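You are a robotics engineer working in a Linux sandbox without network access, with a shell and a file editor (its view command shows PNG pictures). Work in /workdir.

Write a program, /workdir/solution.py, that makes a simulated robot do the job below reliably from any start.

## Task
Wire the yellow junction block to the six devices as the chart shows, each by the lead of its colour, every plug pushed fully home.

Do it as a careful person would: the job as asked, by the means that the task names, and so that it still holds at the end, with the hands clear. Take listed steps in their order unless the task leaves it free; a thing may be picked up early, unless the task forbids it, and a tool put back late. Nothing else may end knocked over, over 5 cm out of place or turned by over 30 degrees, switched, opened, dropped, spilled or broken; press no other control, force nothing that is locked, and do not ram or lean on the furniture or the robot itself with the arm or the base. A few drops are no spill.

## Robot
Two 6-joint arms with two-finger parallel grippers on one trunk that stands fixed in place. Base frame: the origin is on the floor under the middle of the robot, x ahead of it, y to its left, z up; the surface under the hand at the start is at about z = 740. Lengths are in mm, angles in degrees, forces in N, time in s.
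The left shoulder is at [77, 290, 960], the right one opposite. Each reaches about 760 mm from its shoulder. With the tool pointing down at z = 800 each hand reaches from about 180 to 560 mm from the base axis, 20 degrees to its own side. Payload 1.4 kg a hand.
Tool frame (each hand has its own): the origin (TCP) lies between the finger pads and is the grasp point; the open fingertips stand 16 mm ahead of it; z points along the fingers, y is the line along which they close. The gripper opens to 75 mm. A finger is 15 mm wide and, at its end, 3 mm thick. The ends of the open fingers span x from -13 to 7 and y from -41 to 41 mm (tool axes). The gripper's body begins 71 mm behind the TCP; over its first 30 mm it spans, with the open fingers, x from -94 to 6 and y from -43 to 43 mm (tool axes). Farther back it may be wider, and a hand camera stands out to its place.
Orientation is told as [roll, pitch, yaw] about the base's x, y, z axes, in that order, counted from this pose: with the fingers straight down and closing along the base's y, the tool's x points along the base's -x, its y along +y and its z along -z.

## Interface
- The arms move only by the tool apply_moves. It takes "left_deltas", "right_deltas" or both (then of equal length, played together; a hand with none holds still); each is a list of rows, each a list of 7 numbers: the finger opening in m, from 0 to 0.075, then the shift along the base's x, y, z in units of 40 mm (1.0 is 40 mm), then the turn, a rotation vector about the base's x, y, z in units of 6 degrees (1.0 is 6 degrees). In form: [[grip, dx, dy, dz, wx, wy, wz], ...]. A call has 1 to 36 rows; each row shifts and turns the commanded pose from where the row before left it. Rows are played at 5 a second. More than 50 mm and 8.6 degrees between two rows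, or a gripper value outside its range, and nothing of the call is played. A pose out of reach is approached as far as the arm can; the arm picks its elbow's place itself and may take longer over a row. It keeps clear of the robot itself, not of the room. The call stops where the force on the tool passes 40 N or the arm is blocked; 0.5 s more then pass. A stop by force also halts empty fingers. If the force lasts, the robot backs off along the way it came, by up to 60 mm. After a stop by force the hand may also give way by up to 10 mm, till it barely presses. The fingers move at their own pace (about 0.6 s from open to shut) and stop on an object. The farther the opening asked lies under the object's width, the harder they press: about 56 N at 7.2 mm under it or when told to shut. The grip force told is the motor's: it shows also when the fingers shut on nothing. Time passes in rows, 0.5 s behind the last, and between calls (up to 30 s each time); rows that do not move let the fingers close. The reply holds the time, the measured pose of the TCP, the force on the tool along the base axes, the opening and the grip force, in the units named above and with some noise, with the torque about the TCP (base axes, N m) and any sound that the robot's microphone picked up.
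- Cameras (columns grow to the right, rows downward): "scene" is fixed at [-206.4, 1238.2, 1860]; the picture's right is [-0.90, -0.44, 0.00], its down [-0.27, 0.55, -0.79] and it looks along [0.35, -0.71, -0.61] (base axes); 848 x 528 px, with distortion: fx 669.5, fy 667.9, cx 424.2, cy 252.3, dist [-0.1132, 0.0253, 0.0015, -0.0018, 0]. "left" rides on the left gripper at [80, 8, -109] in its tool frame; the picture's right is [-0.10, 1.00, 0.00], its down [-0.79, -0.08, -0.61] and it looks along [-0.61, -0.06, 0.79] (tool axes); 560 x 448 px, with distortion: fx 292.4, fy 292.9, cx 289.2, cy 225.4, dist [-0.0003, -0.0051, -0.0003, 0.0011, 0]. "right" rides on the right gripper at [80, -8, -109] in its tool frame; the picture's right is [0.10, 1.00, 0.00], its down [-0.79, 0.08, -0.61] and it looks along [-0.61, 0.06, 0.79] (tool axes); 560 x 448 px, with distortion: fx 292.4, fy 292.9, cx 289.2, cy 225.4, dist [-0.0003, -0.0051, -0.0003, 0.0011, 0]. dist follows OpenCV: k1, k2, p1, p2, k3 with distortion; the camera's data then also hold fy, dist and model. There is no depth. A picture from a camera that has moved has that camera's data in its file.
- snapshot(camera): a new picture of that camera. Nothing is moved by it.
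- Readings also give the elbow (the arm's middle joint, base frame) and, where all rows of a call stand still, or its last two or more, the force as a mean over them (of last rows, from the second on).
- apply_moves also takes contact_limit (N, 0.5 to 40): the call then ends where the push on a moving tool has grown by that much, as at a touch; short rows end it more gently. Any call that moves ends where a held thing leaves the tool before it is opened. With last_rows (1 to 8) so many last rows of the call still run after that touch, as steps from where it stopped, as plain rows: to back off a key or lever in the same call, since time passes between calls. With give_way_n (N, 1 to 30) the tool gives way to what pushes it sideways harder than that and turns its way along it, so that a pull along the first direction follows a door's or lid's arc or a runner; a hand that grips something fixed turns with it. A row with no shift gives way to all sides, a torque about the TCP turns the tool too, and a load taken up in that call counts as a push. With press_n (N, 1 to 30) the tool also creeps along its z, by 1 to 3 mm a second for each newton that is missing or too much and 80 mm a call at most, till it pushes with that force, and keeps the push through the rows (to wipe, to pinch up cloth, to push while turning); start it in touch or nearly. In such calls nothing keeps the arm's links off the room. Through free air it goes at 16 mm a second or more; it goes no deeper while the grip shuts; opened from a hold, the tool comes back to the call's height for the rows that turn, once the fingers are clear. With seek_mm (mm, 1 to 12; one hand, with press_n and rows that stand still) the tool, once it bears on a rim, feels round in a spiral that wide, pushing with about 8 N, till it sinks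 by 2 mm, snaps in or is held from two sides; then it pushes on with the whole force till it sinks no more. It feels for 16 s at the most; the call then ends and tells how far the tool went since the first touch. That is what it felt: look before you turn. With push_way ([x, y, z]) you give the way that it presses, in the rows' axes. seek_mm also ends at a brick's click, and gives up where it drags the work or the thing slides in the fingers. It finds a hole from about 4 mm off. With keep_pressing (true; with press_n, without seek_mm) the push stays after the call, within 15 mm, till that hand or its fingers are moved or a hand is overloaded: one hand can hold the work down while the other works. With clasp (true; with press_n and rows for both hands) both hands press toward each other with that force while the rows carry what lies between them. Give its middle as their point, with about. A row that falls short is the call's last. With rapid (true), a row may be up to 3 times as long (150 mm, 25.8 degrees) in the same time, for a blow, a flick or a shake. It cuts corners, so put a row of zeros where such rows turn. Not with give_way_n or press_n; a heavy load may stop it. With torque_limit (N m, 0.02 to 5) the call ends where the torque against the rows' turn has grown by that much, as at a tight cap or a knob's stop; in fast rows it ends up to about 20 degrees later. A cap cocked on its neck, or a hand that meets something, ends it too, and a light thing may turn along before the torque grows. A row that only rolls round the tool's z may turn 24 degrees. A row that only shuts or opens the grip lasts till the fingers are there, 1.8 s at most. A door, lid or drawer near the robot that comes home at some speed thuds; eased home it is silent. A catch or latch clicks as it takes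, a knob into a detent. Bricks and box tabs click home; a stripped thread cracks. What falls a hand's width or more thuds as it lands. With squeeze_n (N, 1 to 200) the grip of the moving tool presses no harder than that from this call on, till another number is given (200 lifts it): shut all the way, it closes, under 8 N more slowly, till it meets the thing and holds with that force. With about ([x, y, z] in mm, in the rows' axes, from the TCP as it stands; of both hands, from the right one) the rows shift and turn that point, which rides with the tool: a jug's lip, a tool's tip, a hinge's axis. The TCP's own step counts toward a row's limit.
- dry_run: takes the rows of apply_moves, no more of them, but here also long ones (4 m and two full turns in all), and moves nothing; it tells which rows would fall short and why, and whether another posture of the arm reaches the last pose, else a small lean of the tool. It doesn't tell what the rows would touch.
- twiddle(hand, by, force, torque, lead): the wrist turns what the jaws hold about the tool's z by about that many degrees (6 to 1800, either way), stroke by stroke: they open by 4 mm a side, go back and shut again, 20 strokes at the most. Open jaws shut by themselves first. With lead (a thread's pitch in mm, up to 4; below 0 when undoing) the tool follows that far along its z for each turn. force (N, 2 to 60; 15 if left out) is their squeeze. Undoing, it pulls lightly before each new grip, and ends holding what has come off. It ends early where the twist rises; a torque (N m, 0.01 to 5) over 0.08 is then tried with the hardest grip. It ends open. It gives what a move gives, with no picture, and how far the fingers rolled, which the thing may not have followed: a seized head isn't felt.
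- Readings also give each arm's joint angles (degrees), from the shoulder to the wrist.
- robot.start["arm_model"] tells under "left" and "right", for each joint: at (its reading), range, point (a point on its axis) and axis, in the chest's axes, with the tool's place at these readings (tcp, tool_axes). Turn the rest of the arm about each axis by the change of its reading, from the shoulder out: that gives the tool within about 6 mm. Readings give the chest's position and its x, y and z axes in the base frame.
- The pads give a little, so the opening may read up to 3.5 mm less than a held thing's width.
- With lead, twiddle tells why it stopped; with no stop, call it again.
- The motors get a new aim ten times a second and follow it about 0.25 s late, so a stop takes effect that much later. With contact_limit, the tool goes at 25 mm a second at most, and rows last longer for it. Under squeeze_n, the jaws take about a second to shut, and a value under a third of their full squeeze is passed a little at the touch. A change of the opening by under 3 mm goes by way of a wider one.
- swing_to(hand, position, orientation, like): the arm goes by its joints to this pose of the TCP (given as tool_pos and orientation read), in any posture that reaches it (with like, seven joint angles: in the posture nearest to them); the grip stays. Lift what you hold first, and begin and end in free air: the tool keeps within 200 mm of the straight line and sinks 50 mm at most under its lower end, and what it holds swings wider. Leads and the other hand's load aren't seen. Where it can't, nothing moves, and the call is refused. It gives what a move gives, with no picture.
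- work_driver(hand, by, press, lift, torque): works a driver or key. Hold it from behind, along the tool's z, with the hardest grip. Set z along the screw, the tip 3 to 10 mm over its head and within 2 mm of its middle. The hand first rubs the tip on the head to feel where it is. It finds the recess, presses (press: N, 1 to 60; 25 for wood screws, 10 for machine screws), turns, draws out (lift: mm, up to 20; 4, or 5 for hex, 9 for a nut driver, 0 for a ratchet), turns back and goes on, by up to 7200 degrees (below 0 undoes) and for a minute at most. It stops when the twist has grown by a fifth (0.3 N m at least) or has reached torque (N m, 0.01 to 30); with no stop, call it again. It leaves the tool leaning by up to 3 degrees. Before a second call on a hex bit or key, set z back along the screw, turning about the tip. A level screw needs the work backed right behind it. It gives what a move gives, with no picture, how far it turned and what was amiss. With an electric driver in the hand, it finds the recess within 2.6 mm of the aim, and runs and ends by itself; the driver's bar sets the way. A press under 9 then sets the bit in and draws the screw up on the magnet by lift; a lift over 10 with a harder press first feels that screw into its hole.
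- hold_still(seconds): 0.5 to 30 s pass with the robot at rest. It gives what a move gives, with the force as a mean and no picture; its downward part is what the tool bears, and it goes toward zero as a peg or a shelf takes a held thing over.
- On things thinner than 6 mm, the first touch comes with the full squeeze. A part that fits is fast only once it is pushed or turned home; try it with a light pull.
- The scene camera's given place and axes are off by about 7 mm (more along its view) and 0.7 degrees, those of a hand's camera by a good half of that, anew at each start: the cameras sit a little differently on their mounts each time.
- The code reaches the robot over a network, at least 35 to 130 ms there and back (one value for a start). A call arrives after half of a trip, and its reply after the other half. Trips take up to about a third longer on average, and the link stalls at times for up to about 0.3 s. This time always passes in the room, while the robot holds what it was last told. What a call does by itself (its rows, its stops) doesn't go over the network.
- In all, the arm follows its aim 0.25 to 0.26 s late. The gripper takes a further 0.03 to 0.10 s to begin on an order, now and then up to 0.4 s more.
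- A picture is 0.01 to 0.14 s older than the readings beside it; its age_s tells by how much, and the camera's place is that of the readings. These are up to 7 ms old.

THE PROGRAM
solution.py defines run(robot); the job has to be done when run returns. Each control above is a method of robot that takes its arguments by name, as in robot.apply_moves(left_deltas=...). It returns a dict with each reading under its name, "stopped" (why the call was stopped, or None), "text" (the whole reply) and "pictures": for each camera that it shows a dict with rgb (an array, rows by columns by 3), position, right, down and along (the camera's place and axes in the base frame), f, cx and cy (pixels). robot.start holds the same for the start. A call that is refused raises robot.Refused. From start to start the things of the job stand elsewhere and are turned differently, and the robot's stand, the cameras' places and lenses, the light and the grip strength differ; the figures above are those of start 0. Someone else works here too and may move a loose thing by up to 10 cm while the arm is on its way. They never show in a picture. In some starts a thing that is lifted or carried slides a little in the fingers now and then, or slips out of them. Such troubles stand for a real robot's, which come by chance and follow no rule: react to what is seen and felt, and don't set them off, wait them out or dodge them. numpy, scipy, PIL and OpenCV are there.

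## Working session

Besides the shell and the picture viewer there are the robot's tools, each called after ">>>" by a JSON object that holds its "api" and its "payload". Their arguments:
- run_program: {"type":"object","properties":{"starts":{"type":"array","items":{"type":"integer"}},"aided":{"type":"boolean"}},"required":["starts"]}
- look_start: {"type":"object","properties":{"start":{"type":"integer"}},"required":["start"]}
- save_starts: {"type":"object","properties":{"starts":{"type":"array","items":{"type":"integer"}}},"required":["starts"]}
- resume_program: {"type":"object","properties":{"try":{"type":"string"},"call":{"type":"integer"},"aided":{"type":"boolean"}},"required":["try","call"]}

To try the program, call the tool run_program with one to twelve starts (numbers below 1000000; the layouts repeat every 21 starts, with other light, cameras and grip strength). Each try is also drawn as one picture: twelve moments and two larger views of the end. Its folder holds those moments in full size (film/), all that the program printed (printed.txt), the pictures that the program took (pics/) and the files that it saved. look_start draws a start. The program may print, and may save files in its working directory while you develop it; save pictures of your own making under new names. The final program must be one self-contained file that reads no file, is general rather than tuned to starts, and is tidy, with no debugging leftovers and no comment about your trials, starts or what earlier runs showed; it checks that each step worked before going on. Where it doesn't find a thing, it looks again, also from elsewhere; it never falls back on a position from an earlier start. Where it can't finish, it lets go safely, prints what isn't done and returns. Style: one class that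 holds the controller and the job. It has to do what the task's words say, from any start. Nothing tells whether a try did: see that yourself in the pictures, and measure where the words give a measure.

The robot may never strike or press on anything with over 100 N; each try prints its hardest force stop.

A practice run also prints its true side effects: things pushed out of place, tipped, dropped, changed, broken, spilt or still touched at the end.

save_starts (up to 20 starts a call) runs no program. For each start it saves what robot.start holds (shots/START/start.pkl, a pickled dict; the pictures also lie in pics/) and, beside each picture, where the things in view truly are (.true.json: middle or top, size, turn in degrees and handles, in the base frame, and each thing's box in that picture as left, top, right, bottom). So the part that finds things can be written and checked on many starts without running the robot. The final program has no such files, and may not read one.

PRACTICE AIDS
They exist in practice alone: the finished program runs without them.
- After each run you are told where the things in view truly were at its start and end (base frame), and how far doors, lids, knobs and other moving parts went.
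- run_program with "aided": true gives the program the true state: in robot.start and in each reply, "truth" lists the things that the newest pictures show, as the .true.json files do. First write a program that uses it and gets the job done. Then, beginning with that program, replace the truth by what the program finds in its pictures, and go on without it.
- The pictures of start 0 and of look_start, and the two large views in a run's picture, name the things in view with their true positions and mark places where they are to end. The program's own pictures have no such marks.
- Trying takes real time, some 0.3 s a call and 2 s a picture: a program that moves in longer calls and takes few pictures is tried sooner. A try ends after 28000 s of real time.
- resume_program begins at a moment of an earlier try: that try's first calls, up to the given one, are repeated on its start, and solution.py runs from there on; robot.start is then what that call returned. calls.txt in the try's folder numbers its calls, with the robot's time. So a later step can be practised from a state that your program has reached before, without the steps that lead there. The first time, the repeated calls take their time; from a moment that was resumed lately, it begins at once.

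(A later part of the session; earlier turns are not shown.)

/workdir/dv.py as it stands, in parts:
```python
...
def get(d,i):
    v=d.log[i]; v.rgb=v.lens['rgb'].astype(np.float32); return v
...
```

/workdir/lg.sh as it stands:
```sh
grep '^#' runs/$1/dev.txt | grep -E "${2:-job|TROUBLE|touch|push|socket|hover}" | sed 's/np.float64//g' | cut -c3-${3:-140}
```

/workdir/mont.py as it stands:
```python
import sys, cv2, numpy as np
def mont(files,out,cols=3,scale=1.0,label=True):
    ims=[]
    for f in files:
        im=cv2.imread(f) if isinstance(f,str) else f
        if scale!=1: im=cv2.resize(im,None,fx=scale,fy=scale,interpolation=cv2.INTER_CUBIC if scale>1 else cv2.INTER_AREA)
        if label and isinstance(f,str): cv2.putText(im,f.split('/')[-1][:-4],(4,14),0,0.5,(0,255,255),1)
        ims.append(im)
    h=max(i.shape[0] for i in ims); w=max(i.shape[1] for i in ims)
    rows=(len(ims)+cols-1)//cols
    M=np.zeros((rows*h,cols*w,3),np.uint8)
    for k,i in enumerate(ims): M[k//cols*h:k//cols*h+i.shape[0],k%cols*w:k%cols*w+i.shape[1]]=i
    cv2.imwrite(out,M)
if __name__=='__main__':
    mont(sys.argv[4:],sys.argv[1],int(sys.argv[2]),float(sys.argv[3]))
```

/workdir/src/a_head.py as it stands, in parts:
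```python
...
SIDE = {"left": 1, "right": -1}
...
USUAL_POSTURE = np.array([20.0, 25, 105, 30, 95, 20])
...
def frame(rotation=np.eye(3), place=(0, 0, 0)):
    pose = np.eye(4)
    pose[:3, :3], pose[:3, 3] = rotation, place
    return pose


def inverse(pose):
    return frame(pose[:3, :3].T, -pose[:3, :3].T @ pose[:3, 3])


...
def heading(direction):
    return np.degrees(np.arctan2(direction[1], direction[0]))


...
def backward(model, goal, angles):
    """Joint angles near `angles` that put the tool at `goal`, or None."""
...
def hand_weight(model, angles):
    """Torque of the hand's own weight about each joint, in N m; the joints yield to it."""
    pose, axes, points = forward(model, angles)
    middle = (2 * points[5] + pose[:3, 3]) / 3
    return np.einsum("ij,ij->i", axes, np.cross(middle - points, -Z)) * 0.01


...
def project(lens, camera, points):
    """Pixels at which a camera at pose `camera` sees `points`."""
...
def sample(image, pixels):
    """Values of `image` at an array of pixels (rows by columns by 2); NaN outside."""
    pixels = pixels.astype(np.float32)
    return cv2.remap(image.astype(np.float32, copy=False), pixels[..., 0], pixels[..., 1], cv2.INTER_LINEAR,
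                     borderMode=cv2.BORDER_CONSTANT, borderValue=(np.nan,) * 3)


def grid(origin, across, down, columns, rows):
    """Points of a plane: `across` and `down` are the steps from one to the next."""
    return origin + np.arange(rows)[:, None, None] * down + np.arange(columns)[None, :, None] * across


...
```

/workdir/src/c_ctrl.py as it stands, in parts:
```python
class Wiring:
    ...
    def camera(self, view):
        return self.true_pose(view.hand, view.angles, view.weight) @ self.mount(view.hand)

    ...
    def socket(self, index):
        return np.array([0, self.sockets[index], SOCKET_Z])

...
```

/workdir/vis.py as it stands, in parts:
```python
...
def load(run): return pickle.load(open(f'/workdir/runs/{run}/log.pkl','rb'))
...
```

```bash
cd /workdir && cat src/c_ctrl.py
```

```text
class Wiring:
    """The controller of the two arms, and the job."""

    def __init__(self, robot):
        self.robot = robot
        self.reply = robot.start
        chest = frame(Rotation.from_matrix(np.transpose(self.reply["chest axes"])).as_matrix(),
                      self.reply["chest position"])
        self.arms = {}
        for hand, told in self.reply["arm_model"].items():
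            axes = np.array([unit(np.array(told["axis"][j])) for j in JOINTS]) @ chest[:3, :3].T
            tool = frame(Rotation.from_matrix(np.transpose(told["tool_axes"])).as_matrix(), told["tcp"])
            model = SimpleNamespace(axes=axes, points=carry(chest, told["point"])[JOINTS], tool=chest @ tool,
                                    angles=np.array(told["at"])[JOINTS], limits=np.array(told["range"])[JOINTS])
            self.arms[hand] = SimpleNamespace(model=model, aim=self.reading(hand), grip=OPEN, mount=None,
                                              offsets=np.zeros(12), mount_error=np.zeros(6), fingertips=None)
        self.sag = np.array([0, 0.25, 0, 0.4, 0.4, 0])     # degrees per N m
        self.station = frame(place=(0, 0, BENCH_Z))      # in the base frame
        self.sockets = []                                # y of each; the first six are the block's
        self.wanted = {}                                 # colour that belongs in each socket
        self.pluggers = {}                               # hands that can plug into each socket
        self.pushed = set()                              # sockets whose plug was heard to snap home
        self.home = set()                                # those of them that are still filled
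        self.doubtful = set()                            # those of them whose plug may have been drawn back
        self.popped = False                              # whether a plug was heard to give since the last survey
        self.heard = ""                                  # what the last move told
        self.sights = []                                 # the latest pictures of the whole bench
        self.tries = []                                  # what was tried where
        self.views = []                                  # pictures that the calibration rests on

    # ------------------------------------------------------------ where the hands are

    def reading(self, hand):
        """The tool's pose in the base frame, as the motors tell it."""
        turn = Rotation.from_euler("xyz", self.reply[hand + "_orientation"], degrees=True).as_matrix()
        return frame(turn @ np.diag([-1.0, 1, -1]), self.reply[hand + "_tool_pos"])

    def joints(self, hand, pose):
        """Joint readings, finer than told, for a pose that was just read."""
        told = np.array(self.reply[hand + "_joint angles"])[JOINTS]
        angles = backward(self.arms[hand].model, pose, told)
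        return told if angles is None else angles

    def joint_error(self, hand, angles, weight=None):
        """How far the joints truly stand from their readings."""
        arm = self.arms[hand]
        weight = hand_weight(arm.model, angles) if weight is None else weight
        return arm.offsets[:6] + arm.offsets[6:] * (angles - USUAL_POSTURE) / 50 + self.sag * weight

    def true_pose(self, hand, angles, weight=None):
        angles = angles + self.joint_error(hand, angles, weight)
        return inverse(self.station) @ forward(self.arms[hand].model, angles)[0]

    def tool(self, hand):
        return self.true_pose(hand, self.joints(hand, self.reading(hand)))

    def mount(self, hand):
        """The camera's pose in the tool frame."""
        arm = self.arms[hand]
        return arm.mount @ frame(spin(arm.mount_error[3:]), arm.mount_error[:3])

    def camera(self, view):
        return self.true_pose(view.hand, view.angles, view.weight) @ self.mount(view.hand)

    def posture(self, hand, pose, margin=1.0):
        """Joint readings at which the tool truly is at `pose`, or None if the arm can't get there."""
        arm = self.arms[hand]
        goal = self.station @ pose
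        bearing = -SIDE[hand] * heading(goal[:3, 3] - arm.model.points[0])
        twist = bearing + SIDE[hand] * heading(np.cross(goal[:3, 1], Z))
        angles = backward(arm.model, goal, np.r_[bearing, USUAL_POSTURE[1:5], twist])
        if angles is None:
            return None
        angles = angles - self.joint_error(hand, angles - self.joint_error(hand, angles))
        inside = (angles > arm.model.limits[:, 0] + margin) & (angles < arm.model.limits[:, 1] - margin)
        return angles if inside.all() else None

    # ------------------------------------------------------------ moving

    def play(self, hand, rows, **options):
        """Plays rows of (shift in mm, turn in degrees); returns why they were cut short, if they were."""
        arm = self.arms[hand]
        deltas = [[arm.grip / 1000, *map(float, shift / 40), *map(float, turn / 6)] for shift, turn in rows]
        self.heard, cut_short = "", None
        while deltas and not cut_short:
            try:
                self.reply = self.robot.apply_moves(**{hand + "_deltas": deltas[:36]}, **options)
            except self.robot.Refused as refusal:
                raise Trouble(f"a move was refused: {refusal}") from refusal
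            self.heard += self.reply["text"]
            cut_short = self.reply["stopped"] or ("out of reach" if "out of reach" in self.reply["text"] else None)
            deltas = deltas[36:]
        self.popped |= "pop" in self.heard
        for shift, turn in rows:
            arm.aim = frame(spin(turn) @ arm.aim[:3, :3], arm.aim[:3, 3] + shift)
        if cut_short:
            arm.aim = self.reading(hand)
        return cut_short

    def follow(self, hand, aims, step=40, rest=0, **options):
        """Takes the arm's command through `aims`, at most `step` mm a row, and rests for `rest` rows."""
        rows = []
        for last, aim in zip([self.arms[hand].aim, *aims], aims):
            shift, turn = gap(last, aim)
            count = int(max(np.linalg.norm(shift) / step, np.linalg.norm(turn) / 6)) + 1
            rows += [(shift / count, turn / count)] * count
        return self.play(hand, rows + [(STILL, STILL)] * rest, **options)

    def aim_for(self, hand, pose, point=STILL, force=0):
        """The command under which the soft arm rests at `pose` while the tool's `point` pushes along x with `force`."""
        model = self.arms[hand].model
        angles = self.posture(hand, pose)
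        if angles is None:
            raise Trouble(f"the {hand} hand cannot reach {pose[:3, 3].round()}")
        tool, axes, points = forward(model, angles)
        torque = np.einsum("ij,ij->i", axes, np.cross(carry(tool, point) - points, self.station[:3, 0] * force))
        give = GIVE * torque / 1000
        return forward(model, angles + np.sign(give) * np.interp(np.abs(give), (0, 12, 25), (0, 12, 16.5)))[0]

    def move(self, hand, *poses, step=30, grip=None, **options):
        """Takes the tool through `poses`; returns why it was cut short, if it was."""
        aims = [self.aim_for(hand, pose) for pose in poses]
        if grip is not None:
            self.arms[hand].grip = grip
        return self.follow(hand, aims, step, **options)

    def go(self, hand, *poses, **options):
        cut_short = self.move(hand, *poses, **options)
        if cut_short:
            raise Trouble(f"the {hand} hand was stopped: {cut_short}")

    def go_by(self, hand, shift, **options):
        return self.follow(hand, [shifted(self.arms[hand].aim, self.station[:3, :3] @ shift)], **options)

    def settle(self, hand, pose):
        """Makes up for what the arm trails behind its command."""
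        for _ in range(3):
            shift = gap(self.tool(hand), pose)[0] * (0.4, 1, 1)
            if np.linalg.norm(shift) < 1.2:
                break
            self.go_by(hand, 0.7 * shift, rest=2)

    def set_grip(self, hand, grip):
        self.move(hand, grip=grip, rest=1)

    def visit(self, hand, pose, grip=OPEN):
        """Takes the empty hand to a pose to look from, if it reaches that."""
        if self.posture(hand, pose) is None:
            return False
        self.move(hand, pose, grip=grip, rest=2)
        return True

    def park(self, hand):
        self.move(hand, inverse(self.station) @ tool_pose((330, SIDE[hand] * 320, 985), 8), grip=OPEN, rest=2)

    def look(self, hand):
        picture = self.robot.snapshot(camera=hand)["pictures"][hand]
        axes = np.stack([picture["right"], picture["down"], picture["along"]], 1)
        given = frame(Rotation.from_matrix(axes).as_matrix(), picture["position"])
        arm = self.arms[hand]
        if arm.mount is None:
            arm.mount = inverse(self.reading(hand)) @ given
        angles = self.joints(hand, given @ inverse(arm.mount))
        return SimpleNamespace(hand=hand, lens=picture, rgb=picture["rgb"].astype(np.float32), angles=angles,
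                               weight=hand_weight(arm.model, angles), opening=self.reply[hand + "_width"], sockets={})

    # ------------------------------------------------------------ calibration

    def rings_in(self, view, left=520, right=-520, margin=25):
        """Places (y, z) on the front plane at which a picture shows sockets, and their pixels."""
        camera, scale = self.camera(view), 2
        corner = np.array([0, left, SOCKET_Z + margin])
        points = grid(corner, -Y / scale, -Z / scale, int((left - right) * scale), 2 * margin * scale)
        found = corner - find_rings(sample(view.rgb, project(view.lens, camera, points)), scale) @ [Y, Z] / scale
        return found[:, 1:], project(view.lens, camera, found)

    def socket(self, index):
        return np.array([0, self.sockets[index], SOCKET_Z])

    def fit(self):
        """Fits the station's place, the arms' joint offsets and the cameras' mounts to the views."""
        def pack():
            return np.concatenate([self.station[:3, 3], [heading(self.station[:3, 0])], self.sag]
                                  + [np.r_[arm.offsets, arm.mount_error] for arm in self.arms.values()]
                                  + [self.sockets[6:]])

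        def unpack(values):
            self.station, self.sag = frame(spin(values[3] * Z), values[:3]), values[4:10]
            for arm, own in zip(self.arms.values(), values[10:46].reshape(2, 18)):
                arm.offsets, arm.mount_error = own[:12], own[12:]
            self.sockets[6:] = values[46:]

        def misfit(values):
            unpack(values)
            off = [project(view.lens, self.camera(view), [self.socket(k) for k in view.sockets])
                   - list(view.sockets.values()) for view in self.views]
            for hand, arm in self.arms.items():
                if arm.fingertips is not None:
                    lens, points, pixels = arm.fingertips
                    off.append(3 * (project(lens, self.mount(hand), points) - pixels))
            off = np.concatenate(off).ravel() / 0.6
            return np.r_[off / (1 + (off / 4) ** 2) ** 0.25, (values - usual) / spread]

        start = pack()
        usual = np.r_[start[:2], BENCH_Z, 0, 0, 0.25, 0, 0.4, 0.4, 0, np.zeros(36), start[46:]]
        spread = np.r_[200, 200, 0.3, 10, 0.01, 0.05, 0.05, 0.15, 0.2, 0.01,
                       np.tile([2] * 6 + [0.4] * 6 + [4] * 3 + [0.4] * 3, 2), np.full(len(start) - 46, 50)]
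        unpack(least_squares(misfit, start, method="lm", x_scale=np.minimum(spread, 2), ftol=1e-4).x)

    def find_block(self, view):
        """Finds the block's six sockets in a picture, however far off the arm's readings are."""
        hsv = cv2.cvtColor(view.rgb / 255, cv2.COLOR_RGB2HSV)
        yellow = (np.abs(hsv[..., 0] - 50) < 14) & (hsv[..., 1] > 0.5)
        yellow = cv2.morphologyEx(yellow.astype(np.uint8), cv2.MORPH_OPEN, np.ones((7, 7), np.uint8))
        count, _, stats, centres = cv2.connectedComponentsWithStats(yellow)
        if count < 2:
            return False
        if not self.views:
            middle = on_plane(view.lens, self.camera(view), centres[1 + stats[1:, 4].argmax()], Z, 45)[0]
            self.station = shifted(self.station, (middle - 15 * X) * (1, 1, 0))
            self.sockets = list(SOCKET_PITCH * (2.5 - np.arange(6)))
        places, pixels = self.rings_in(view, 200, -200, 80)
        row = find_block_row(places)
        if row is None:
            return False
        view.sockets = dict(enumerate(pixels[row]))
        self.views.append(view)
        self.fit()
        return True

    def add_view(self, view):
        """Adds the sockets that a picture shows to the calibration; unknown ones are devices'."""
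        for reach in (12, 4):
            places, pixels = self.rings_in(view)
            view.sockets = {}
            for (y, z), pixel in zip(places, pixels):
                off = np.hypot(np.array(self.sockets) - y, z - SOCKET_Z)
                if off.min() < reach:
                    view.sockets[int(off.argmin())] = pixel
                elif reach == 4 and abs(z - SOCKET_Z) < 3 and off.min() > 45:
                    view.sockets[len(self.sockets)] = pixel
                    self.sockets.append(y)
            self.views = [other for other in self.views if other is not view]
            if len(view.sockets) < 2:
                return
            self.views.append(view)
            self.fit()

    def find_fingertips(self, hand):
        """The open fingertips in the hand's own pictures tell where its camera sits."""
        views = [view for view in self.views if view.hand == hand]
        greys = np.percentile([view.rgb.mean(2) for view in views], (100, 90, 75), axis=0)
        points, pixels = FINGERTIP + np.outer([-1, 1], (OPEN / 2 + 1.5) * Y), []
        for near in project(views[0].lens, self.arms[hand].mount, points):
            found = [pixel for pixel in (find_fingertip(grey, near) for grey in greys) if pixel is not None]
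            agreed = [one for one, other in combinations(found, 2) if np.linalg.norm(one - other) < 1.5]
            pixels += agreed[:1]
        if len(pixels) == 2:
            self.arms[hand].fingertips = views[0].lens, points, np.array(pixels)
            self.fit()

    def seek_block(self, hand):
        for x, y, z, lean in ((360, 60, 960, 45), (330, 0, 1000, 35), (350, 150, 1000, 35), (340, 60, 920, 40)):
            self.visit(hand, inverse(self.station) @ tool_pose((x, SIDE[hand] * y, z), lean))
            view = self.look(hand)
            if self.find_block(view):
                return self.add_view(view)
        raise Trouble("the junction block was not found")

    def study_boxes(self, hand, aside):
        """Looks at the sockets from many sides, which calibrates the arm and its camera."""
        side = SIDE[hand]
        if all(view.hand != hand for view in self.views):
            self.seek_block(hand)
        for x, y, z, lean, yaw in ((-130, -30, 130, 45, -15), (-170, 30, 85, 30, 25), (-80, 130, 85, 42, 0),
                                   (-200, 170, 85, 30, -25), (-90, 290, 90, 42, 0), (-190, 340, 110, 32, -10),
                                   (-170, 220, 200, 30, 0)):
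            if self.visit(hand, tool_pose((x, side * (y + aside), z + aside / 2), lean, side * yaw)):
                self.add_view(self.look(hand))
        self.find_fingertips(hand)
        self.park(hand)

    # ------------------------------------------------------------ reading the chart

    def hidden(self, view):
        return hand_mask(view.lens, self.mount(view.hand), view.opening)

    def labels(self, socket):
        """The lettering under a device's socket, from each picture that shows it well."""
        points = grid(np.array([0, self.sockets[socket] + 26, 21]), -Y / 3, -Z / 3, 157, 60)
        for view in self.views:
            pixels = project(view.lens, self.camera(view), points)
            if (sample(self.hidden(view), pixels) < 0.5).all() and np.linalg.norm(pixels[0, 0] - pixels[0, -1]) > 45:
                yield lettering(sample(view.rgb, pixels))

    def read_chart(self):
        """Learns which colour belongs in each socket: the chart's names are matched with the devices' labels."""
        labels = [np.reshape(list(self.labels(socket)), (-1, 96 * 20)) for socket in range(6, len(self.sockets))]
        alike = np.zeros((6, len(labels)))
        for pitch, hand in product((8, 4, 12), SIDE):
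            camera = frame(spin(-pitch * Y) @ np.transpose([Y, Z, X]), (-300, 25, 260))
            self.visit(hand, camera @ inverse(self.mount(hand)), grip=4)
            view = self.look(hand)
            self.park(hand)
            rows = chart_rows(view.rgb, self.hidden(view))
            if rows is None:
                continue
            colours, words = rows
            alike = np.maximum(alike, np.transpose([(own @ words.T).max(0, initial=0) for own in labels]))
            order, devices = linear_sum_assignment(-alike)
            self.note('chart', colours, np.round(self.sockets)[devices + 6], alike[order, devices].round(2))
            if (alike[order, devices] > 0.6).sum() >= min(6, len(labels) - 1):
                self.wanted = dict(zip([*range(6), *map(int, devices + 6)], colours * 2))
                return

    def prepare(self):
        """Finds all sockets, calibrates both arms on them and reads the chart."""
        for hand in SIDE:
            self.park(hand)
        for aside in (0, 20, 40):
            for hand in SIDE:
                self.study_boxes(hand, aside)
            if len(self.sockets) >= 12 and (aside or all(arm.fingertips for arm in self.arms.values())):
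                self.read_chart()
            if self.wanted:
                self.pluggers = {k: [hand for hand in SIDE if self.can_plug(hand, k)] for k in self.wanted}
                return
        raise Trouble("the chart could not be read" if len(self.sockets) >= 12 else "not all sockets were found")
```

```bash
cd /workdir && (dmesg 2>/dev/null | grep -iE 'killed process|out of memory' | tail -6 | cut -c1-200); cat dv.py | head -90
```

```text
import sys
exec(open('/workdir/lib.py').read())
from mont import mont
def off(run,name='log.pkl'):
    st=pickle.load(open(f'/workdir/runs/{run}/{name}','rb'))
    d=Dev.__new__(Dev); d.out=sys.stdout; d.__dict__.update(st)
    return d
def get(d,i):
    v=d.log[i]; v.rgb=v.lens['rgb'].astype(np.float32); return v
def upimg(v,lab=None,box=None,s=1,gamma=0.7):
    im=(np.clip((v.lens['rgb'][::-1,::-1,::-1]/255.)**gamma*1.1,0,1)*255).astype(np.uint8)
    if box: im=im[box[1]:box[3],box[0]:box[2]]
    im=cv2.resize(im,None,fx=s,fy=s,interpolation=cv2.INTER_CUBIC)
    if lab is not None: cv2.putText(im,str(lab),(4,18),0,0.6,(0,255,255),2)
    return im
def sight(d,v):
    return sight_of(v.lens,d.camera(v),hand_mask(v.lens,d.mount(v.hand),v.opening))
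def draw(S,plugs,s=1.0,box=None,lab=None,gamma=.7):
    im=(np.clip((S.lens['rgb'][...,::-1]/255.)**gamma*1.1,0,1)*255).astype(np.uint8)
    H,W=im.shape[:2]
    im=cv2.resize(im,None,fx=s,fy=s,interpolation=cv2.INTER_CUBIC); txt=[]
    def cont(m,c):
        m=cv2.resize(m.astype(np.float32),None,fx=s,fy=s)>.5
        cv2.drawContours(im,cv2.findContours(m.astype(np.uint8),cv2.RETR_LIST,cv2.CHAIN_APPROX_NONE)[0],-1,c,1)
    cont(S.hidden,(255,255,0))
    for p in plugs:
        pose=getattr(p,'pose',p)
        c,m=silhouette(SimpleNamespace(eye=S.camera[:3,3],focal=S.lens['f'],rays=S.rays.reshape(-1,3)),pose)
        cont(m.reshape(H,W),(255,255,255)); cont(c.reshape(H,W),(0,0,255))
        if hasattr(p,'match'): txt.append((f'{p.colour[:3]}{p.match:.2f}',project(S.lens,S.camera,pose[:3,3])))
    im=np.ascontiguousarray(im[::-1,::-1])
    for t,q in txt: cv2.putText(im,t,(int((W-q[0])*s)-20,int((H-q[1])*s)-12),0,.4,(0,255,255),1)
    if box: im=np.ascontiguousarray(im[int(box[1]*s):int(box[3]*s),int(box[0]*s):int(box[2]*s)])
    if lab is not None: cv2.putText(im,str(lab),(4,18),0,0.5,(0,255,255),1)
    return im
def mosaic(d,views,s=0.6,z=7.,lab=None):
    pts=grid(np.array([20,480,z]),-Y/s,-X/s,int(920*s),int(320*s)); acc=0; ws=1e-9
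    for v in views:
        v.rgb=v.lens['rgb'].astype(np.float32); cam=d.camera(v); px=project(v.lens,cam,pts)
        im=sample(v.rgb,px); m=sample((~hand_mask(v.lens,d.mount(v.hand),v.opening)).astype(np.float32),px)
        ok=np.nan_to_num(m)>.99; im=np.nan_to_num(im); im=im/np.median(im[ok],axis=0)*(105,125,150)
        w=ok*np.exp(-np.abs(pts[...,1]-cam[1,3])/6.)
        w=w/1e-30*1e-30; acc=acc+im*w[...,None]; ws=ws*0+ws+w if np.ndim(ws) else w+1e-300
    im=np.ascontiguousarray(np.clip(acc/ws[...,None],0,255).astype(np.uint8)[...,::-1])
    if lab: cv2.putText(im,lab,(4,im.shape[0]-6),0,0.5,(0,255,255),1)
    return im
def story(run,first=0,n=18,s=0.66,cols=3):
    import re
    d=off(run); L=open(f'/workdir/runs/{run}/dev.txt').read().split('\n'); looks=[]; ims=[]
    for l in L:
        if l.startswith('LOOK'): looks.append(int(l.split()[1]))
        if '== job' in l or '== end' in l:
            sv=[d.log[i] for i in looks[-4:] if d.log[i].opening>70 and d.camera(d.log[i])[2,3]>220][-4:]
            if len(ims)<first or len(ims)>=first+n: ims.append(None); continue
            ims.append(mosaic(d,sv,s,lab=f'{len(ims)} '+l[2:].replace('== job','').replace("'",'')[:56]))
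    mont([i for i in ims if i is not None],'tmp/a.png',cols)
def surveys(run):
    d=off(run); looks=[]; out=[]
    for l in open(f'/workdir/runs/{run}/dev.txt'):
        if l.startswith('LOOK'): looks.append(int(l.split()[1]))
        if '== job' in l or '== end' in l:
            out.append(([i for i in looks[-4:] if d.log[i].opening>70 and d.camera(d.log[i])[2,3]>220][-4:],l[2:].strip()))
    return d,out
def grasps(run):
    """(d, list of dicts) for each take_plug: survey looks, hover look, socket look, pushes"""
    d=off(run); out=[]; looks=[]; cur=None
    for l in open(f'/workdir/runs/{run}/dev.txt'):
        l=l.replace('np.float64','')
        if l.startswith('LOOK'):
            i=int(l.split()[1]); looks.append(i)
            if cur is not None and d.log[i].opening<70: cur['looks'].append(i)
        elif '== job' in l:
            w=l.split(); xy=l[l.index('[')+1:l.index(']')].split()
            cur=dict(run=run,t=float(w[1]),kind=w[4],colour=w[5],xy=np.array(xy,float),survey=looks[-4:],looks=[],push=[],height=None); out.append(cur)
        elif l.startswith('#') and ' push ' in l:
            w=l.split(); cur['push'].append(('True' in l,float(w[-3]),float(w[-1])))
        elif l.startswith('#') and ' touch ' in l: cur['height']=float(l.split()[-1])
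    return d,out
def tiles(picks,s=0.6,cols=3):
    ims=[]
    for run,times in picks:
        d=off(run); looks=[]; ev=[]
        for l in open(f'/workdir/runs/{run}/dev.txt'):
            if l.startswith('LOOK'): looks.append(int(l.split()[1]))
            if l.startswith('#') and ' plugs ' in l: ev.append([float(l.split()[1]),looks[-4:],''])
            if '== job' in l: ev[-1][2]=l.replace('np.float64','').split('== job')[1].strip()
        for t in times:
            e=min(ev,key=lambda e:abs(e[0]-t))
            ims.append(mosaic(d,[d.log[i] for i in e[1] if d.log[i].opening>70],s,lab=f'{run[9:]} {e[0]:.0f} {e[2][:50]}'))
    mont(ims,'tmp/a.png',cols)
```

```bash
cd /workdir && sh lg.sh 017_start134 'plugs' 400 | tail -12 | cut -c1-330; echo; sh lg.sh 017_start127 'job|TROUBLE|touch|tilt|width|caught|push|pull|socket' 120 | tail -60
```

```text
762.2 plugs [('orange', [-119.0, 153.0], -7, 0.98, 0.22), ('orange', [-160.0, 156.0], -10, 0.76, 0.81), ('yellow', [-47.0, -254.0], 83, 0.99, 0.21), ('black', [-81.0, 64.0], 7, 1.01, 0.82), ('black', [-109.0, -106.0], 36, 0.98, 0.01)] [0, 2, 3, 6, 7, 9] lost {10} doubt set()
837.0 plugs [('orange', [-119.0, 153.0], -7, 0.98, 1.1), ('orange', [-81.0, 68.0], -1, 0.95, 0.21), ('yellow', [-47.0, -254.0], 83, 0.99, 1.69), ('black', [-120.0, -48.0], 38, 0.98, 0.0)] [0, 2, 3, 6, 7, 9, 10] lost set() doubt set()
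901.6 plugs [('orange', [-119.0, 153.0], -7, 0.98, 1.09), ('orange', [-80.0, 68.0], -1, 0.95, 0.21), ('yellow', [-47.0, -254.0], 83, 0.99, 1.7)] [0, 2, 3, 4, 6, 7, 9, 10] lost set() doubt set()
1030.6 plugs [('orange', [-90.0, 321.0], 50, 0.98, 0.0), ('yellow', [-47.0, -255.0], 83, 0.99, 1.67)] [0, 1, 2, 3, 4, 6, 7, 9, 10] lost set() doubt set()
1076.1 plugs [('yellow', [-47.0, -253.0], 83, 0.99, 1.61)] [0, 1, 2, 3, 4, 6, 7, 9, 10, 11] lost set() doubt set()
1103.7 plugs [('yellow', [-48.0, -257.0], 84, 0.99, 0.11), ('black', [-93.0, 439.0], 4, 0.86, 4.25)] [0, 1, 2, 3, 4, 6, 7, 9, 11] lost {10} doubt set()
1128.2 plugs [('yellow', [-47.0, -253.0], 83, 0.99, 1.61)] [0, 1, 2, 3, 4, 6, 7, 9, 10, 11] lost set() doubt set()
1156.4 plugs [('yellow', [-48.0, -256.0], 85, 0.99, 0.15)] [0, 1, 2, 3, 4, 6, 7, 9, 11] lost {10} doubt set()
1180.6 plugs [('yellow', [-47.0, -253.0], 83, 0.99, 1.67)] [0, 1, 2, 3, 4, 6, 7, 9, 10, 11] lost set() doubt set()
1208.0 plugs [('yellow', [-47.0, -256.0], 84, 0.99, 0.33)] [0, 1, 2, 3, 4, 6, 7, 9, 11] lost {10} doubt set()
1300.7 plugs [('yellow', [-68.0, -212.0], -4, 0.99, 0.0)] [0, 1, 2, 3, 4, 5, 6, 7, 9, 10, 11] lost set() doubt set()
1351.0 plugs [] [0, 1, 2, 3, 4, 5, 6, 7, 8, 9, 10, 11] lost set() doubt set()

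379.9 touch height 1.7
380.9 width 12.6
427.2 socket 2 []
428.7 socket 2 []
437.2 push [19. 38.] False deep -1.5 pulled -22.3
438.3 pull 6 -32.7 False
447.9 push [19.  40.5] False deep -1.4 pulled -21.8
449.1 pull 6 -32.7 False
458.7 push [19.  35.5] False deep -1.6 pulled -22.4
459.9 pull 6 -33.0 False
468.3 push [21.5 38. ] False deep -1.5 pulled -22.8
469.6 pull 6 -32.5 False
478.0 push [16.5 38. ] True deep 6.6 pulled -3.8
491.6 == job plug green [-92. 134.] l 7 -4.0 None
498.9 tilt 7.2
502.8 touch height 0.7
503.8 width 12.8
515.1 socket 7 []
516.5 socket 7 []
525.2 push [266.3  38. ] True deep 2.8 pulled -3.3
539.0 == job plug black [-59. 101.] l 4 0.9 [-130. -237.]
545.7 tilt 0.0
549.7 touch height 0.1
550.7 width 12.6
596.9 socket 4 []
598.4 socket 4 []
606.9 push [-57.  38.] False deep 0.6 pulled -10.4
608.0 pull 6 -13.2 False
609.2 pull 10 -57.8 False
618.9 push [-57.  38.] False deep 0.6 pulled -8.3
620.0 pull 6 -10.3 False
621.2 pull 10 -12.4 False
622.4 pull 14 -53.2 False
632.2 push [-57.  38.] False deep 0.7 pulled -9.4
633.3 pull 6 -11.5 False
634.5 pull 10 -61.3 False
647.0 TROUBLE the black plug did not go in
659.3 == job plug black [-134. -213.] r 4 0.8 [ -90. -347.]
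665.9 tilt 0.0
669.7 touch height 2.2
670.6 width 12.6
715.1 TROUBLE drop carried
717.9 TROUBLE the lead has slipped out of the right hand
731.2 == job plug black [ -87. -294.] r 4 0.9 [ -90. -317.]
738.6 tilt 0.0
743.0 touch height 1.3
744.4 width 12.6
790.9 socket 4 []
792.7 socket 4 []
804.0 push [-57.  38.] False deep -0.0 pulled -9.9
805.3 pull 6 -12.0 False
806.7 pull 10 -55.8 False
819.0 push [-57.  38.] False deep -0.7 pulled -8.1
820.4 pull 6 -10.4 False
821.7 pull 10 -48.8 False
832.7 push [-57.  38.] False deep 0.1 pulled -9.3
834.1 pull 6 -10.9 False
835.4 pull 10 -12.7 False
836.8 pull 14 -71.8 False
855.9 TROUBLE the black plug did not go in
```

```bash
cd /workdir && head -c 0 /dev/null; grep -E '^(station|left|right|views|# [0-9.]+ chart)' runs/017_start127/dev.txt | cut -c1-330; ls runs/017_start127/pics/*.png | wc -l; sh lg.sh 017_start127 'socket|push' 90 | head -24; grep -n -A22 '^# 596.9' runs/017_start127/dev.txt | cut -c1-170
```

```text
# 66.3 chart ['grey', 'orange', 'green', 'purple', 'black', 'yellow'] [-191.  343.  266.  190. -346. -268.] [0.96 0.99 0.99 0.95 0.94 0.94]
station [519.8  26.8 739.5] 0.35 sag [ 0.    0.26 -0.04  0.11  0.43  0.  ] sockets [  95.    57.    19.   -19.   -57.   -95.   190.   266.3 -268.  -191.  -345.5  343.2]
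left [-0.95 -2.5   2.33  0.63 -2.38  0.07  0.66  0.64 -0.13 -0.08  0.64  0.  ] [ 3.23 -1.83 -8.86  0.1   0.39 -0.12] [[207.1, 199.5], [356.1, 187.5]]
right [-1.07 -0.59 -0.1   3.29 -1.8   2.05 -0.24 -0.41 -0.46 -0.48 -0.84 -0.49] [-2.53  4.    0.3   0.27  0.79  0.26] [[211.4, 174.8], [368.5, 188.2]]
views [(10, 0.9), (9, 1.0), (6, 0.8), (8, 1.6), (6, 1.2), (5, 1.4), (8, 1.0), (9, 0.9), (10, 0.6), (9, 1.0), (5, 0.8), (7, 0.5), (5, 0.9), (4, 1.0), (8, 0.5), (9, 0.8)]
88
132.9 socket 3 []
134.3 socket 3 []
144.0 push [-19.  38.] True deep 4.6 pulled -5.1
176.4 socket 6 []
177.9 socket 6 []
186.5 push [190.  38.] True deep 2.4 pulled -5.3
255.7 socket 1 [[-0.2, -0.2]]
264.4 push [56.8 37.8] True deep 4.1 pulled -4.4
297.2 socket 11 [[-1.1, -1.0]]
305.0 push [342.1  37. ] True deep 1.3 pulled -6.3
427.2 socket 2 []
428.7 socket 2 []
437.2 push [19. 38.] False deep -1.5 pulled -22.3
447.9 push [19.  40.5] False deep -1.4 pulled -21.8
458.7 push [19.  35.5] False deep -1.6 pulled -22.4
468.3 push [21.5 38. ] False deep -1.5 pulled -22.8
478.0 push [16.5 38. ] True deep 6.6 pulled -3.8
515.1 socket 7 []
516.5 socket 7 []
525.2 push [266.3  38. ] True deep 2.8 pulled -3.3
596.9 socket 4 []
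598.4 socket 4 []
606.9 push [-57.  38.] False deep 0.6 pulled -10.4
618.9 push [-57.  38.] False deep 0.6 pulled -8.3
346:# 596.9 socket 4 []
347-  t 598.4 l n 4 {} tcp [-62.6 -39.2  66.8] lag [1.6 0.3 1.8] F [2.6, -1.8, -0.5] w 12.6 49.6 
348-LOOK 68 left 
349-# 598.4 socket 4 []
350-  t 599.4 l n 2 {} tcp [-59.9 -58.1  51.1] lag [ 0.9  1.1 -0.5] F [-2.7, 3.0, -0.1] w 12.6 50.2 
351-  t 600.9 l n 5 {} tcp [-39.4 -58.   50.4] lag [1.4 1.  0.2] F [-3.2, 2.5, 0.1] w 12.6 49.9 
352-  t 602.1 l n 3 {} tcp [-33.7 -55.8  49. ] lag [ 8.8 -1.3  1.3] F [-8.6, 4.4, 2.3] w 12.6 49.6 
353-  t 604.7 l n 10 {} tcp [-24.5 -53.6  51.1] lag [ 64.5 -10.   33.4] F [-17.8, 0.9, 0.5] w 12.6 49.7 
354-  t 606.9 l n 8 {} tcp [-34.9 -59.   49.5] lag [-11.6   7.5  -5.1] F [6.7, -4.0, 2.9] w 12.6 50.0 
355-# 606.9 push [-57.  38.] False deep 0.6 pulled -10.4
356-  t 608.0 l n 3 {} tcp [-37.6 -58.5  49. ] lag [-19.9  10.   -7. ] F [5.5, -2.8, 2.3] w 12.6 49.8 
357-# 608.0 pull 6 -13.2 False
358-  t 609.2 l n 3 {} tcp [-79.4 -43.3  40.5] lag [-0.3  0.8  0.6] F [1.5, -0.6, -0.5] w 12.6 50.2 
359-# 609.2 pull 10 -57.8 False
360-  t 610.4 l n 3 {} tcp [-56.1 -56.   49.1] lag [ 1.  -1.   1.6] F [4.7, -4.3, -1.5] w 12.6 49.9 
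361-  t 611.8 l n 4 {} tcp [-41.3 -57.6  45. ] lag [1.8 0.6 2. ] F [3.2, -2.6, -0.8] w 12.6 49.9 
362-  t 613.0 l n 3 {} tcp [-41.1 -57.   46.4] lag [2.1 0.4 2. ] F [-0.8, 0.6, -0.4] w 12.6 50.4 
363-  t 614.1 l n 3 {} tcp [-35.1 -55.7  45.5] lag [ 9.1 -1.   2.7] F [-6.1, 2.7, 0.6] w 12.6 49.7 
364-  t 616.7 l n 10 {} tcp [-25.9 -53.6  47.7] lag [58.3 -9.5 39.6] F [-18.2, 4.4, -3.9] w 12.6 50.1 
365-  t 618.9 l n 8 {} tcp [-34.5 -58.8  45.1] lag [-10.6   7.2  -5. ] F [2.4, 0.1, 0.2] w 12.6 50.1 
366-# 618.9 push [-57.  38.] False deep 0.6 pulled -8.3
367-  t 620.0 l n 3 {} tcp [-36.4 -59.   44.2] lag [-18.9   9.7  -9.2] F [5.7, -1.5, 2.4] w 12.6 50.1 
368-# 620.0 pull 6 -10.3 False
```

```bash
cd /workdir && cat src/a_head.py
```

```text
"""Wires the junction block to the six devices as the chart shows.

Places are in mm in the station frame: its origin is on the bench under the middle
of the block's front face, x points into the sockets, y to the left and z up.
Poses are 4 x 4 matrices.
"""
from contextlib import suppress
from functools import lru_cache, partial
from itertools import combinations, permutations, product
from types import SimpleNamespace

import cv2
import numpy as np
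from scipy.optimize import least_squares, linear_sum_assignment
from scipy.spatial.transform import Rotation

SIDE = {"left": 1, "right": -1}
JOINTS = [0, 1, 3, 4, 5, 6]        # the readings that stand for real joints
USUAL_POSTURE = np.array([20.0, 25, 105, 30, 95, 20])
BENCH_Z = 740.0                    # in the base frame, refined by the cameras
SOCKET_Z = 38.0
SOCKET_PITCH = 38.0
OPEN = 75.0
FINGERTIP = np.array([6.5, 0.0, 16.0])   # rear corner of the fingertips, tool frame
X, Y, Z = np.eye(3)
STILL = np.zeros(3)
LEAN = 25.0                        # of the fingers, so that they clear the boxes
STEEP = 10.0                       # a lean that reaches nearer to the trunk
HOLD_AT = -25.0                    # where along a plug the fingertips' rear corner comes down
AJAR = 26.0                        # the opening that goes round one plug
PLUG_WIDTHS = (10.5, 15.0)         # what the opening reads on a plug
CARRY_Z = 75.0
HOIST_Z = 590.0                    # a lead that is held this high by one plug hangs free
CABLE = 430.0                      # length between the plugs
BOX_TOP = 72.0
TOUCH_Z = 2.5                      # height of FINGERTIP when the pads touch the bench
RESCUE = 3.5                       # the least cost of taking a lead by its cable
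GIVE = np.array([0.2, 0.2, 0.2, 6.1, 5.6, 5.7])   # degrees that each joint yields per N m


class Trouble(Exception):
    """A step did not work."""


# ---------------------------------------------------------------- geometry

def unit(v):
    return v / np.linalg.norm(v)


def spin(vector):
    """Rotation matrix of a rotation vector in degrees."""
    return cv2.Rodrigues(np.radians(np.asarray(vector, float)))[0]


def turn_of(matrix):
    """Rotation vector, in degrees, of a rotation matrix."""
    return Rotation.from_matrix(matrix).as_rotvec(degrees=True)


def frame(rotation=np.eye(3), place=(0, 0, 0)):
    pose = np.eye(4)
    pose[:3, :3], pose[:3, 3] = rotation, place
    return pose


def inverse(pose):
    return frame(pose[:3, :3].T, -pose[:3, :3].T @ pose[:3, 3])


def carry(pose, points):
    return np.asarray(points, float) @ pose[:3, :3].T + pose[:3, 3]


def shifted(pose, by):
    return frame(pose[:3, :3], pose[:3, 3] + by)


def tool_pose(place, lean=0.0, yaw=0.0, roll=0.0):
    """Fingers down, leant forward by `lean` and then turned by `yaw` degrees."""
    return frame(spin(yaw * Z) @ spin(-lean * Y) @ spin(roll * X) @ np.diag([-1.0, 1, -1]), place)


def gap(pose, goal):
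    """Shift and turn that take `pose` to `goal`."""
    return goal[:3, 3] - pose[:3, 3], turn_of(goal[:3, :3] @ pose[:3, :3].T)


def heading(direction):
    return np.degrees(np.arctan2(direction[1], direction[0]))


def level(yaw):
    return np.array([np.cos(np.radians(yaw)), np.sin(np.radians(yaw)), 0.0])


def forward(model, angles):
    """Tool pose, joint axes and points on them for six joint angles."""
    rotation, place, axes, points = np.eye(3), np.zeros(3), [], []
    for axis, point, angle in zip(model.axes, model.points, angles - model.angles):
        axes.append(rotation @ axis)
        points.append(rotation @ point + place)
        rotation = rotation @ spin(axis * angle)
        place = points[-1] - rotation @ point
    return frame(rotation, place) @ model.tool, np.array(axes), np.array(points)


def backward(model, goal, angles):
    """Joint angles near `angles` that put the tool at `goal`, or None."""
    for _ in range(25):
        pose, axes, points = forward(model, angles)
        shift, turn = gap(pose, goal)
        if np.abs(shift).max() < 0.01 and np.abs(turn).max() < 0.002:
            return angles
        jacobian = np.vstack([np.radians(np.cross(axes, pose[:3, 3] - points)).T, 4 * axes.T])
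        step = np.linalg.solve(jacobian.T @ jacobian + 1e-3 * np.eye(6), jacobian.T @ np.r_[shift, 4 * turn])
        angles = angles + step * min(1.0, 25 / np.abs(step).max())
    return None


def hand_weight(model, angles):
    """Torque of the hand's own weight about each joint, in N m; the joints yield to it."""
    pose, axes, points = forward(model, angles)
    middle = (2 * points[5] + pose[:3, 3]) / 3
    return np.einsum("ij,ij->i", axes, np.cross(middle - points, -Z)) * 0.01


# ---------------------------------------------------------------- pictures

def project(lens, camera, points):
    """Pixels at which a camera at pose `camera` sees `points`."""
    seen = (np.asarray(points, float) - camera[:3, 3]) @ camera[:3, :3]
    depth = np.maximum(seen[..., 2], 1.0)
    x, y = np.clip(seen[..., 0] / depth, -2, 2), np.clip(seen[..., 1] / depth, -2, 2)
    k1, k2, p1, p2 = lens["dist"][:4]
    r2 = x * x + y * y
    bulge = 1 + k1 * r2 + k2 * r2 * r2
    return np.stack([lens["f"] * (x * bulge + 2 * p1 * x * y + p2 * (r2 + 2 * x * x)) + lens["cx"],
                     lens["fy"] * (y * bulge + p1 * (r2 + 2 * y * y) + 2 * p2 * x * y) + lens["cy"]], -1)


def rays(lens, camera, pixels):
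    matrix = np.array([[lens["f"], 0, lens["cx"]], [0, lens["fy"], lens["cy"]], [0, 0, 1]])
    flat = cv2.undistortPoints(np.asarray(pixels, float).reshape(-1, 1, 2), matrix, np.asarray(lens["dist"], float))
    return np.c_[flat.reshape(-1, 2), np.ones(len(flat))] @ camera[:3, :3].T


def on_plane(lens, camera, pixels, normal, offset):
    """Where the rays through `pixels` meet the plane normal . p = offset."""
    ray = rays(lens, camera, pixels)
    return camera[:3, 3] + ray * ((offset - camera[:3, 3] @ normal) / (ray @ normal))[:, None]


def sample(image, pixels):
    """Values of `image` at an array of pixels (rows by columns by 2); NaN outside."""
    pixels = pixels.astype(np.float32)
    return cv2.remap(image.astype(np.float32, copy=False), pixels[..., 0], pixels[..., 1], cv2.INTER_LINEAR,
                     borderMode=cv2.BORDER_CONSTANT, borderValue=(np.nan,) * 3)


def grid(origin, across, down, columns, rows):
    """Points of a plane: `across` and `down` are the steps from one to the next."""
    return origin + np.arange(rows)[:, None, None] * down + np.arange(columns)[None, :, None] * across


def peaks(score, radius, least):
    """Rows and columns of the local maxima of `score`, best first."""
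    top = cv2.dilate(score, np.ones((2 * radius + 1,) * 2, np.uint8))
    found = np.argwhere((score >= top) & (score > least))
    return found[np.argsort(-score[tuple(found.T)])]


def find_rings(patch, scale):
    """Centres (column, row) of the sockets in a head-on picture with `scale` pixels per mm.

    All edges of a socket are circles about one centre, and its middle is dark.
    """
    smooth = cv2.GaussianBlur(np.sqrt(patch), (0, 0), 0.35 * scale)
    gx, gy = (np.nan_to_num(cv2.Sobel(smooth, -1, *order)) for order in ((1, 0), (0, 1)))
    xx, yy, xy = (gx * gx).sum(2), (gy * gy).sum(2), (gx * gy).sum(2)
    damp = 1 / np.sqrt(xx + yy + 1e-3)
    reach = int(10.5 * scale)
    v, u = np.mgrid[-reach:reach + 1, -reach:reach + 1].astype(np.float32)
    radius, angle = np.hypot(u, v) / scale, np.arctan2(v, u)
    band = ((radius > 1.5) & (radius < 10)) / np.maximum(radius, 3)
    radial = (cv2.filter2D((xx - yy) * damp, -1, band * np.cos(2 * angle))
              + cv2.filter2D(2 * xy * damp, -1, band * np.sin(2 * angle)))
    score = radial / (cv2.filter2D((xx + yy) * damp, -1, band) + 0.25 * band.sum())
    rim = (np.abs(radius - 3.2) < 0.8).astype(np.float32)
    for part in (np.maximum(np.cos(angle - way), 0) * rim for way in np.arange(4) * np.pi / 2):
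        outward = cv2.filter2D(gx.sum(2), -1, part * np.cos(angle)) + cv2.filter2D(gy.sum(2), -1, part * np.sin(angle))
        score[outward < 0.4 * part.sum()] = 0
    centres = []
    for row, column in peaks(score, reach, 0.5):
        if min(row, column, score.shape[0] - 1 - row, score.shape[1] - 1 - column) < reach:
            continue
        window = np.s_[row - reach:row + reach + 1, column - reach:column + reach + 1]
        a, b, c, centre = xx[window], yy[window], xy[window], np.zeros(2)
        for _ in range(4):
            du, dv = u - centre[0], v - centre[1]
            askew = (b * du * du - 2 * c * du * dv + a * dv * dv) / (a + b + 1e-6)
            weight = (np.hypot(du, dv) < 10 * scale) / (1 + askew / (0.8 * scale) ** 2) ** 2
            normal = np.array([[(weight * b).sum(), -(weight * c).sum()], [-(weight * c).sum(), (weight * a).sum()]])
            centre = np.linalg.solve(normal, [(weight * (b * u - c * v)).sum(), (weight * (a * v - c * u)).sum()])
        shell = (np.hypot(u - centre[0], v - centre[1]) / scale / 0.75).astype(int)
        inside = shell < 12
        values, shell = np.nan_to_num(smooth[window])[inside], shell[inside]
        means = np.stack([np.bincount(shell, channel) for channel in values.T], 1) / np.bincount(shell).clip(1)[:, None]
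        if (values - means[shell]).var(0).sum() < min(0.55 * values.var(0).sum(), values.var(0).sum() - 0.15):
            centres.append(centre + (column, row))
    return np.reshape(centres, (-1, 2))


def find_block_row(points):
    """Indices of the six evenly spaced points (y, z) that are the block's sockets, left to right."""
    best, least = None, 4.0
    for first, last in permutations(range(len(points)), 2):
        span = points[first] - points[last]
        if not (3.5 * SOCKET_PITCH < span[0] < 7 * SOCKET_PITCH and abs(span[1]) < 0.25 * span[0]):
            continue
        distance = np.linalg.norm(points - (points[first] - np.linspace(0, 1, 6)[:, None] * span)[:, None], axis=2)
        if distance.min(1).max() < least:
            best, least = distance.argmin(1), distance.min(1).max()
    return best


def find_fingertip(grey, near):
    """Pixel of the dark fingertip that points up the picture within 25 pixels of `near`."""
    zoom, half = 4, 30
    corner = np.round(near) - half
    patch = sample(grey, grid(corner, np.array([1, 0]) / zoom, np.array([0, 1]) / zoom, 2 * half * zoom, 80 * zoom))
    edge = 0.55 * np.percentile(patch[-20 * zoom:], 10) + 0.45 * np.percentile(patch[:40 * zoom], 30)
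    dark = cv2.morphologyEx((patch < edge).astype(np.uint8), cv2.MORPH_OPEN, np.ones((5, 5), np.uint8))
    labels = cv2.connectedComponents(dark)[1]
    if not labels[-1].any():
        return None
    finger = labels == np.bincount(labels[-1][labels[-1] > 0]).argmax()
    top = finger.any(1).argmax()
    span = np.flatnonzero(finger[min(top + 2 * zoom, len(finger) - 1)])
    if top == 0 or len(span) > 12 * zoom:
        return None
    return corner + np.array([span.mean(), top]) / zoom
```

```bash
cd /workdir && cat >> dv.py <<'EOF'
def broken(run):
    """a run without log.pkl: calibration from cal.pkl, views from pics"""
    import json,glob
    d=off(run,'cal.pkl'); files=sorted(glob.glob(f'/workdir/runs/{run}/pics/*.png')); files=[f for f in files if not f.split('/')[-1].startswith('000_')]
    ops=[]; w={'l':75,'r':75}
    for l in open(f'/workdir/runs/{run}/dev.txt'):
        if l.startswith('  t '): w[l.split()[2]]=float(l.split(' w ')[1].split()[0])
        if l.startswith('LOOK'): ops.append(w[l.split()[2][0]])
    log=[]
    for f,op in zip(files,ops):
        j=json.load(open(f[:-3]+'json')); hand='left' if 'left' in f else 'right'
        j['rgb']=cv2.imread(f)[...,::-1].copy()
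        given=frame(Rotation.from_matrix(np.stack([j['right'],j['down'],j['along']],1)).as_matrix(),j['position']); arm=d.arms[hand]
        goal=given@inverse(arm.mount)
        bearing=-SIDE[hand]*heading(goal[:3,3]-arm.model.points[0]); twist=bearing+SIDE[hand]*heading(np.cross(goal[:3,1],Z))
        ang=backward(arm.model,goal,np.r_[bearing,USUAL_POSTURE[1:5],twist])
        log.append(SimpleNamespace(hand=hand,lens=j,rgb=None,angles=ang,weight=hand_weight(arm.model,ang),opening=op,sockets={}))
    d.log=log
    return d
_off=off
def off(run,name='log.pkl'):
    import os
    if name=='log.pkl' and not os.path.exists(f'/workdir/runs/{run}/log.pkl'): return broken(run)
    return _off(run,name)
EOF
cat > t11.py <<'EOF'
from dv import *
d=off('017_start127')
L=open('runs/017_start127/dev.txt').read().split('\n'); ims=[]
for a,b in zip(L,L[1:]):
    if a.startswith('LOOK') and ' socket ' in b:
        i=int(a.split()[1]); k=int(b.split()[3]); v=get(d,i); cam=d.camera(v); c=d.socket(k)
        pts=grid(c+(0,30,25),-Y/4,-Z/4,240,200); im=np.nan_to_num(sample(v.rgb,project(v.lens,cam,pts))).astype(np.uint8)[...,::-1].copy()
        cv2.drawMarker(im,(120,100),(0,0,255),0,8); cv2.putText(im,f'{i} {v.hand[0]} s{k} {b.split(" ",4)[4]}',(2,14),0,.45,(0,255,255),1); ims.append(im)
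mont(ims,'tmp/a.png',5)
EOF
python3 t11.py
```

```text
(no output)
```

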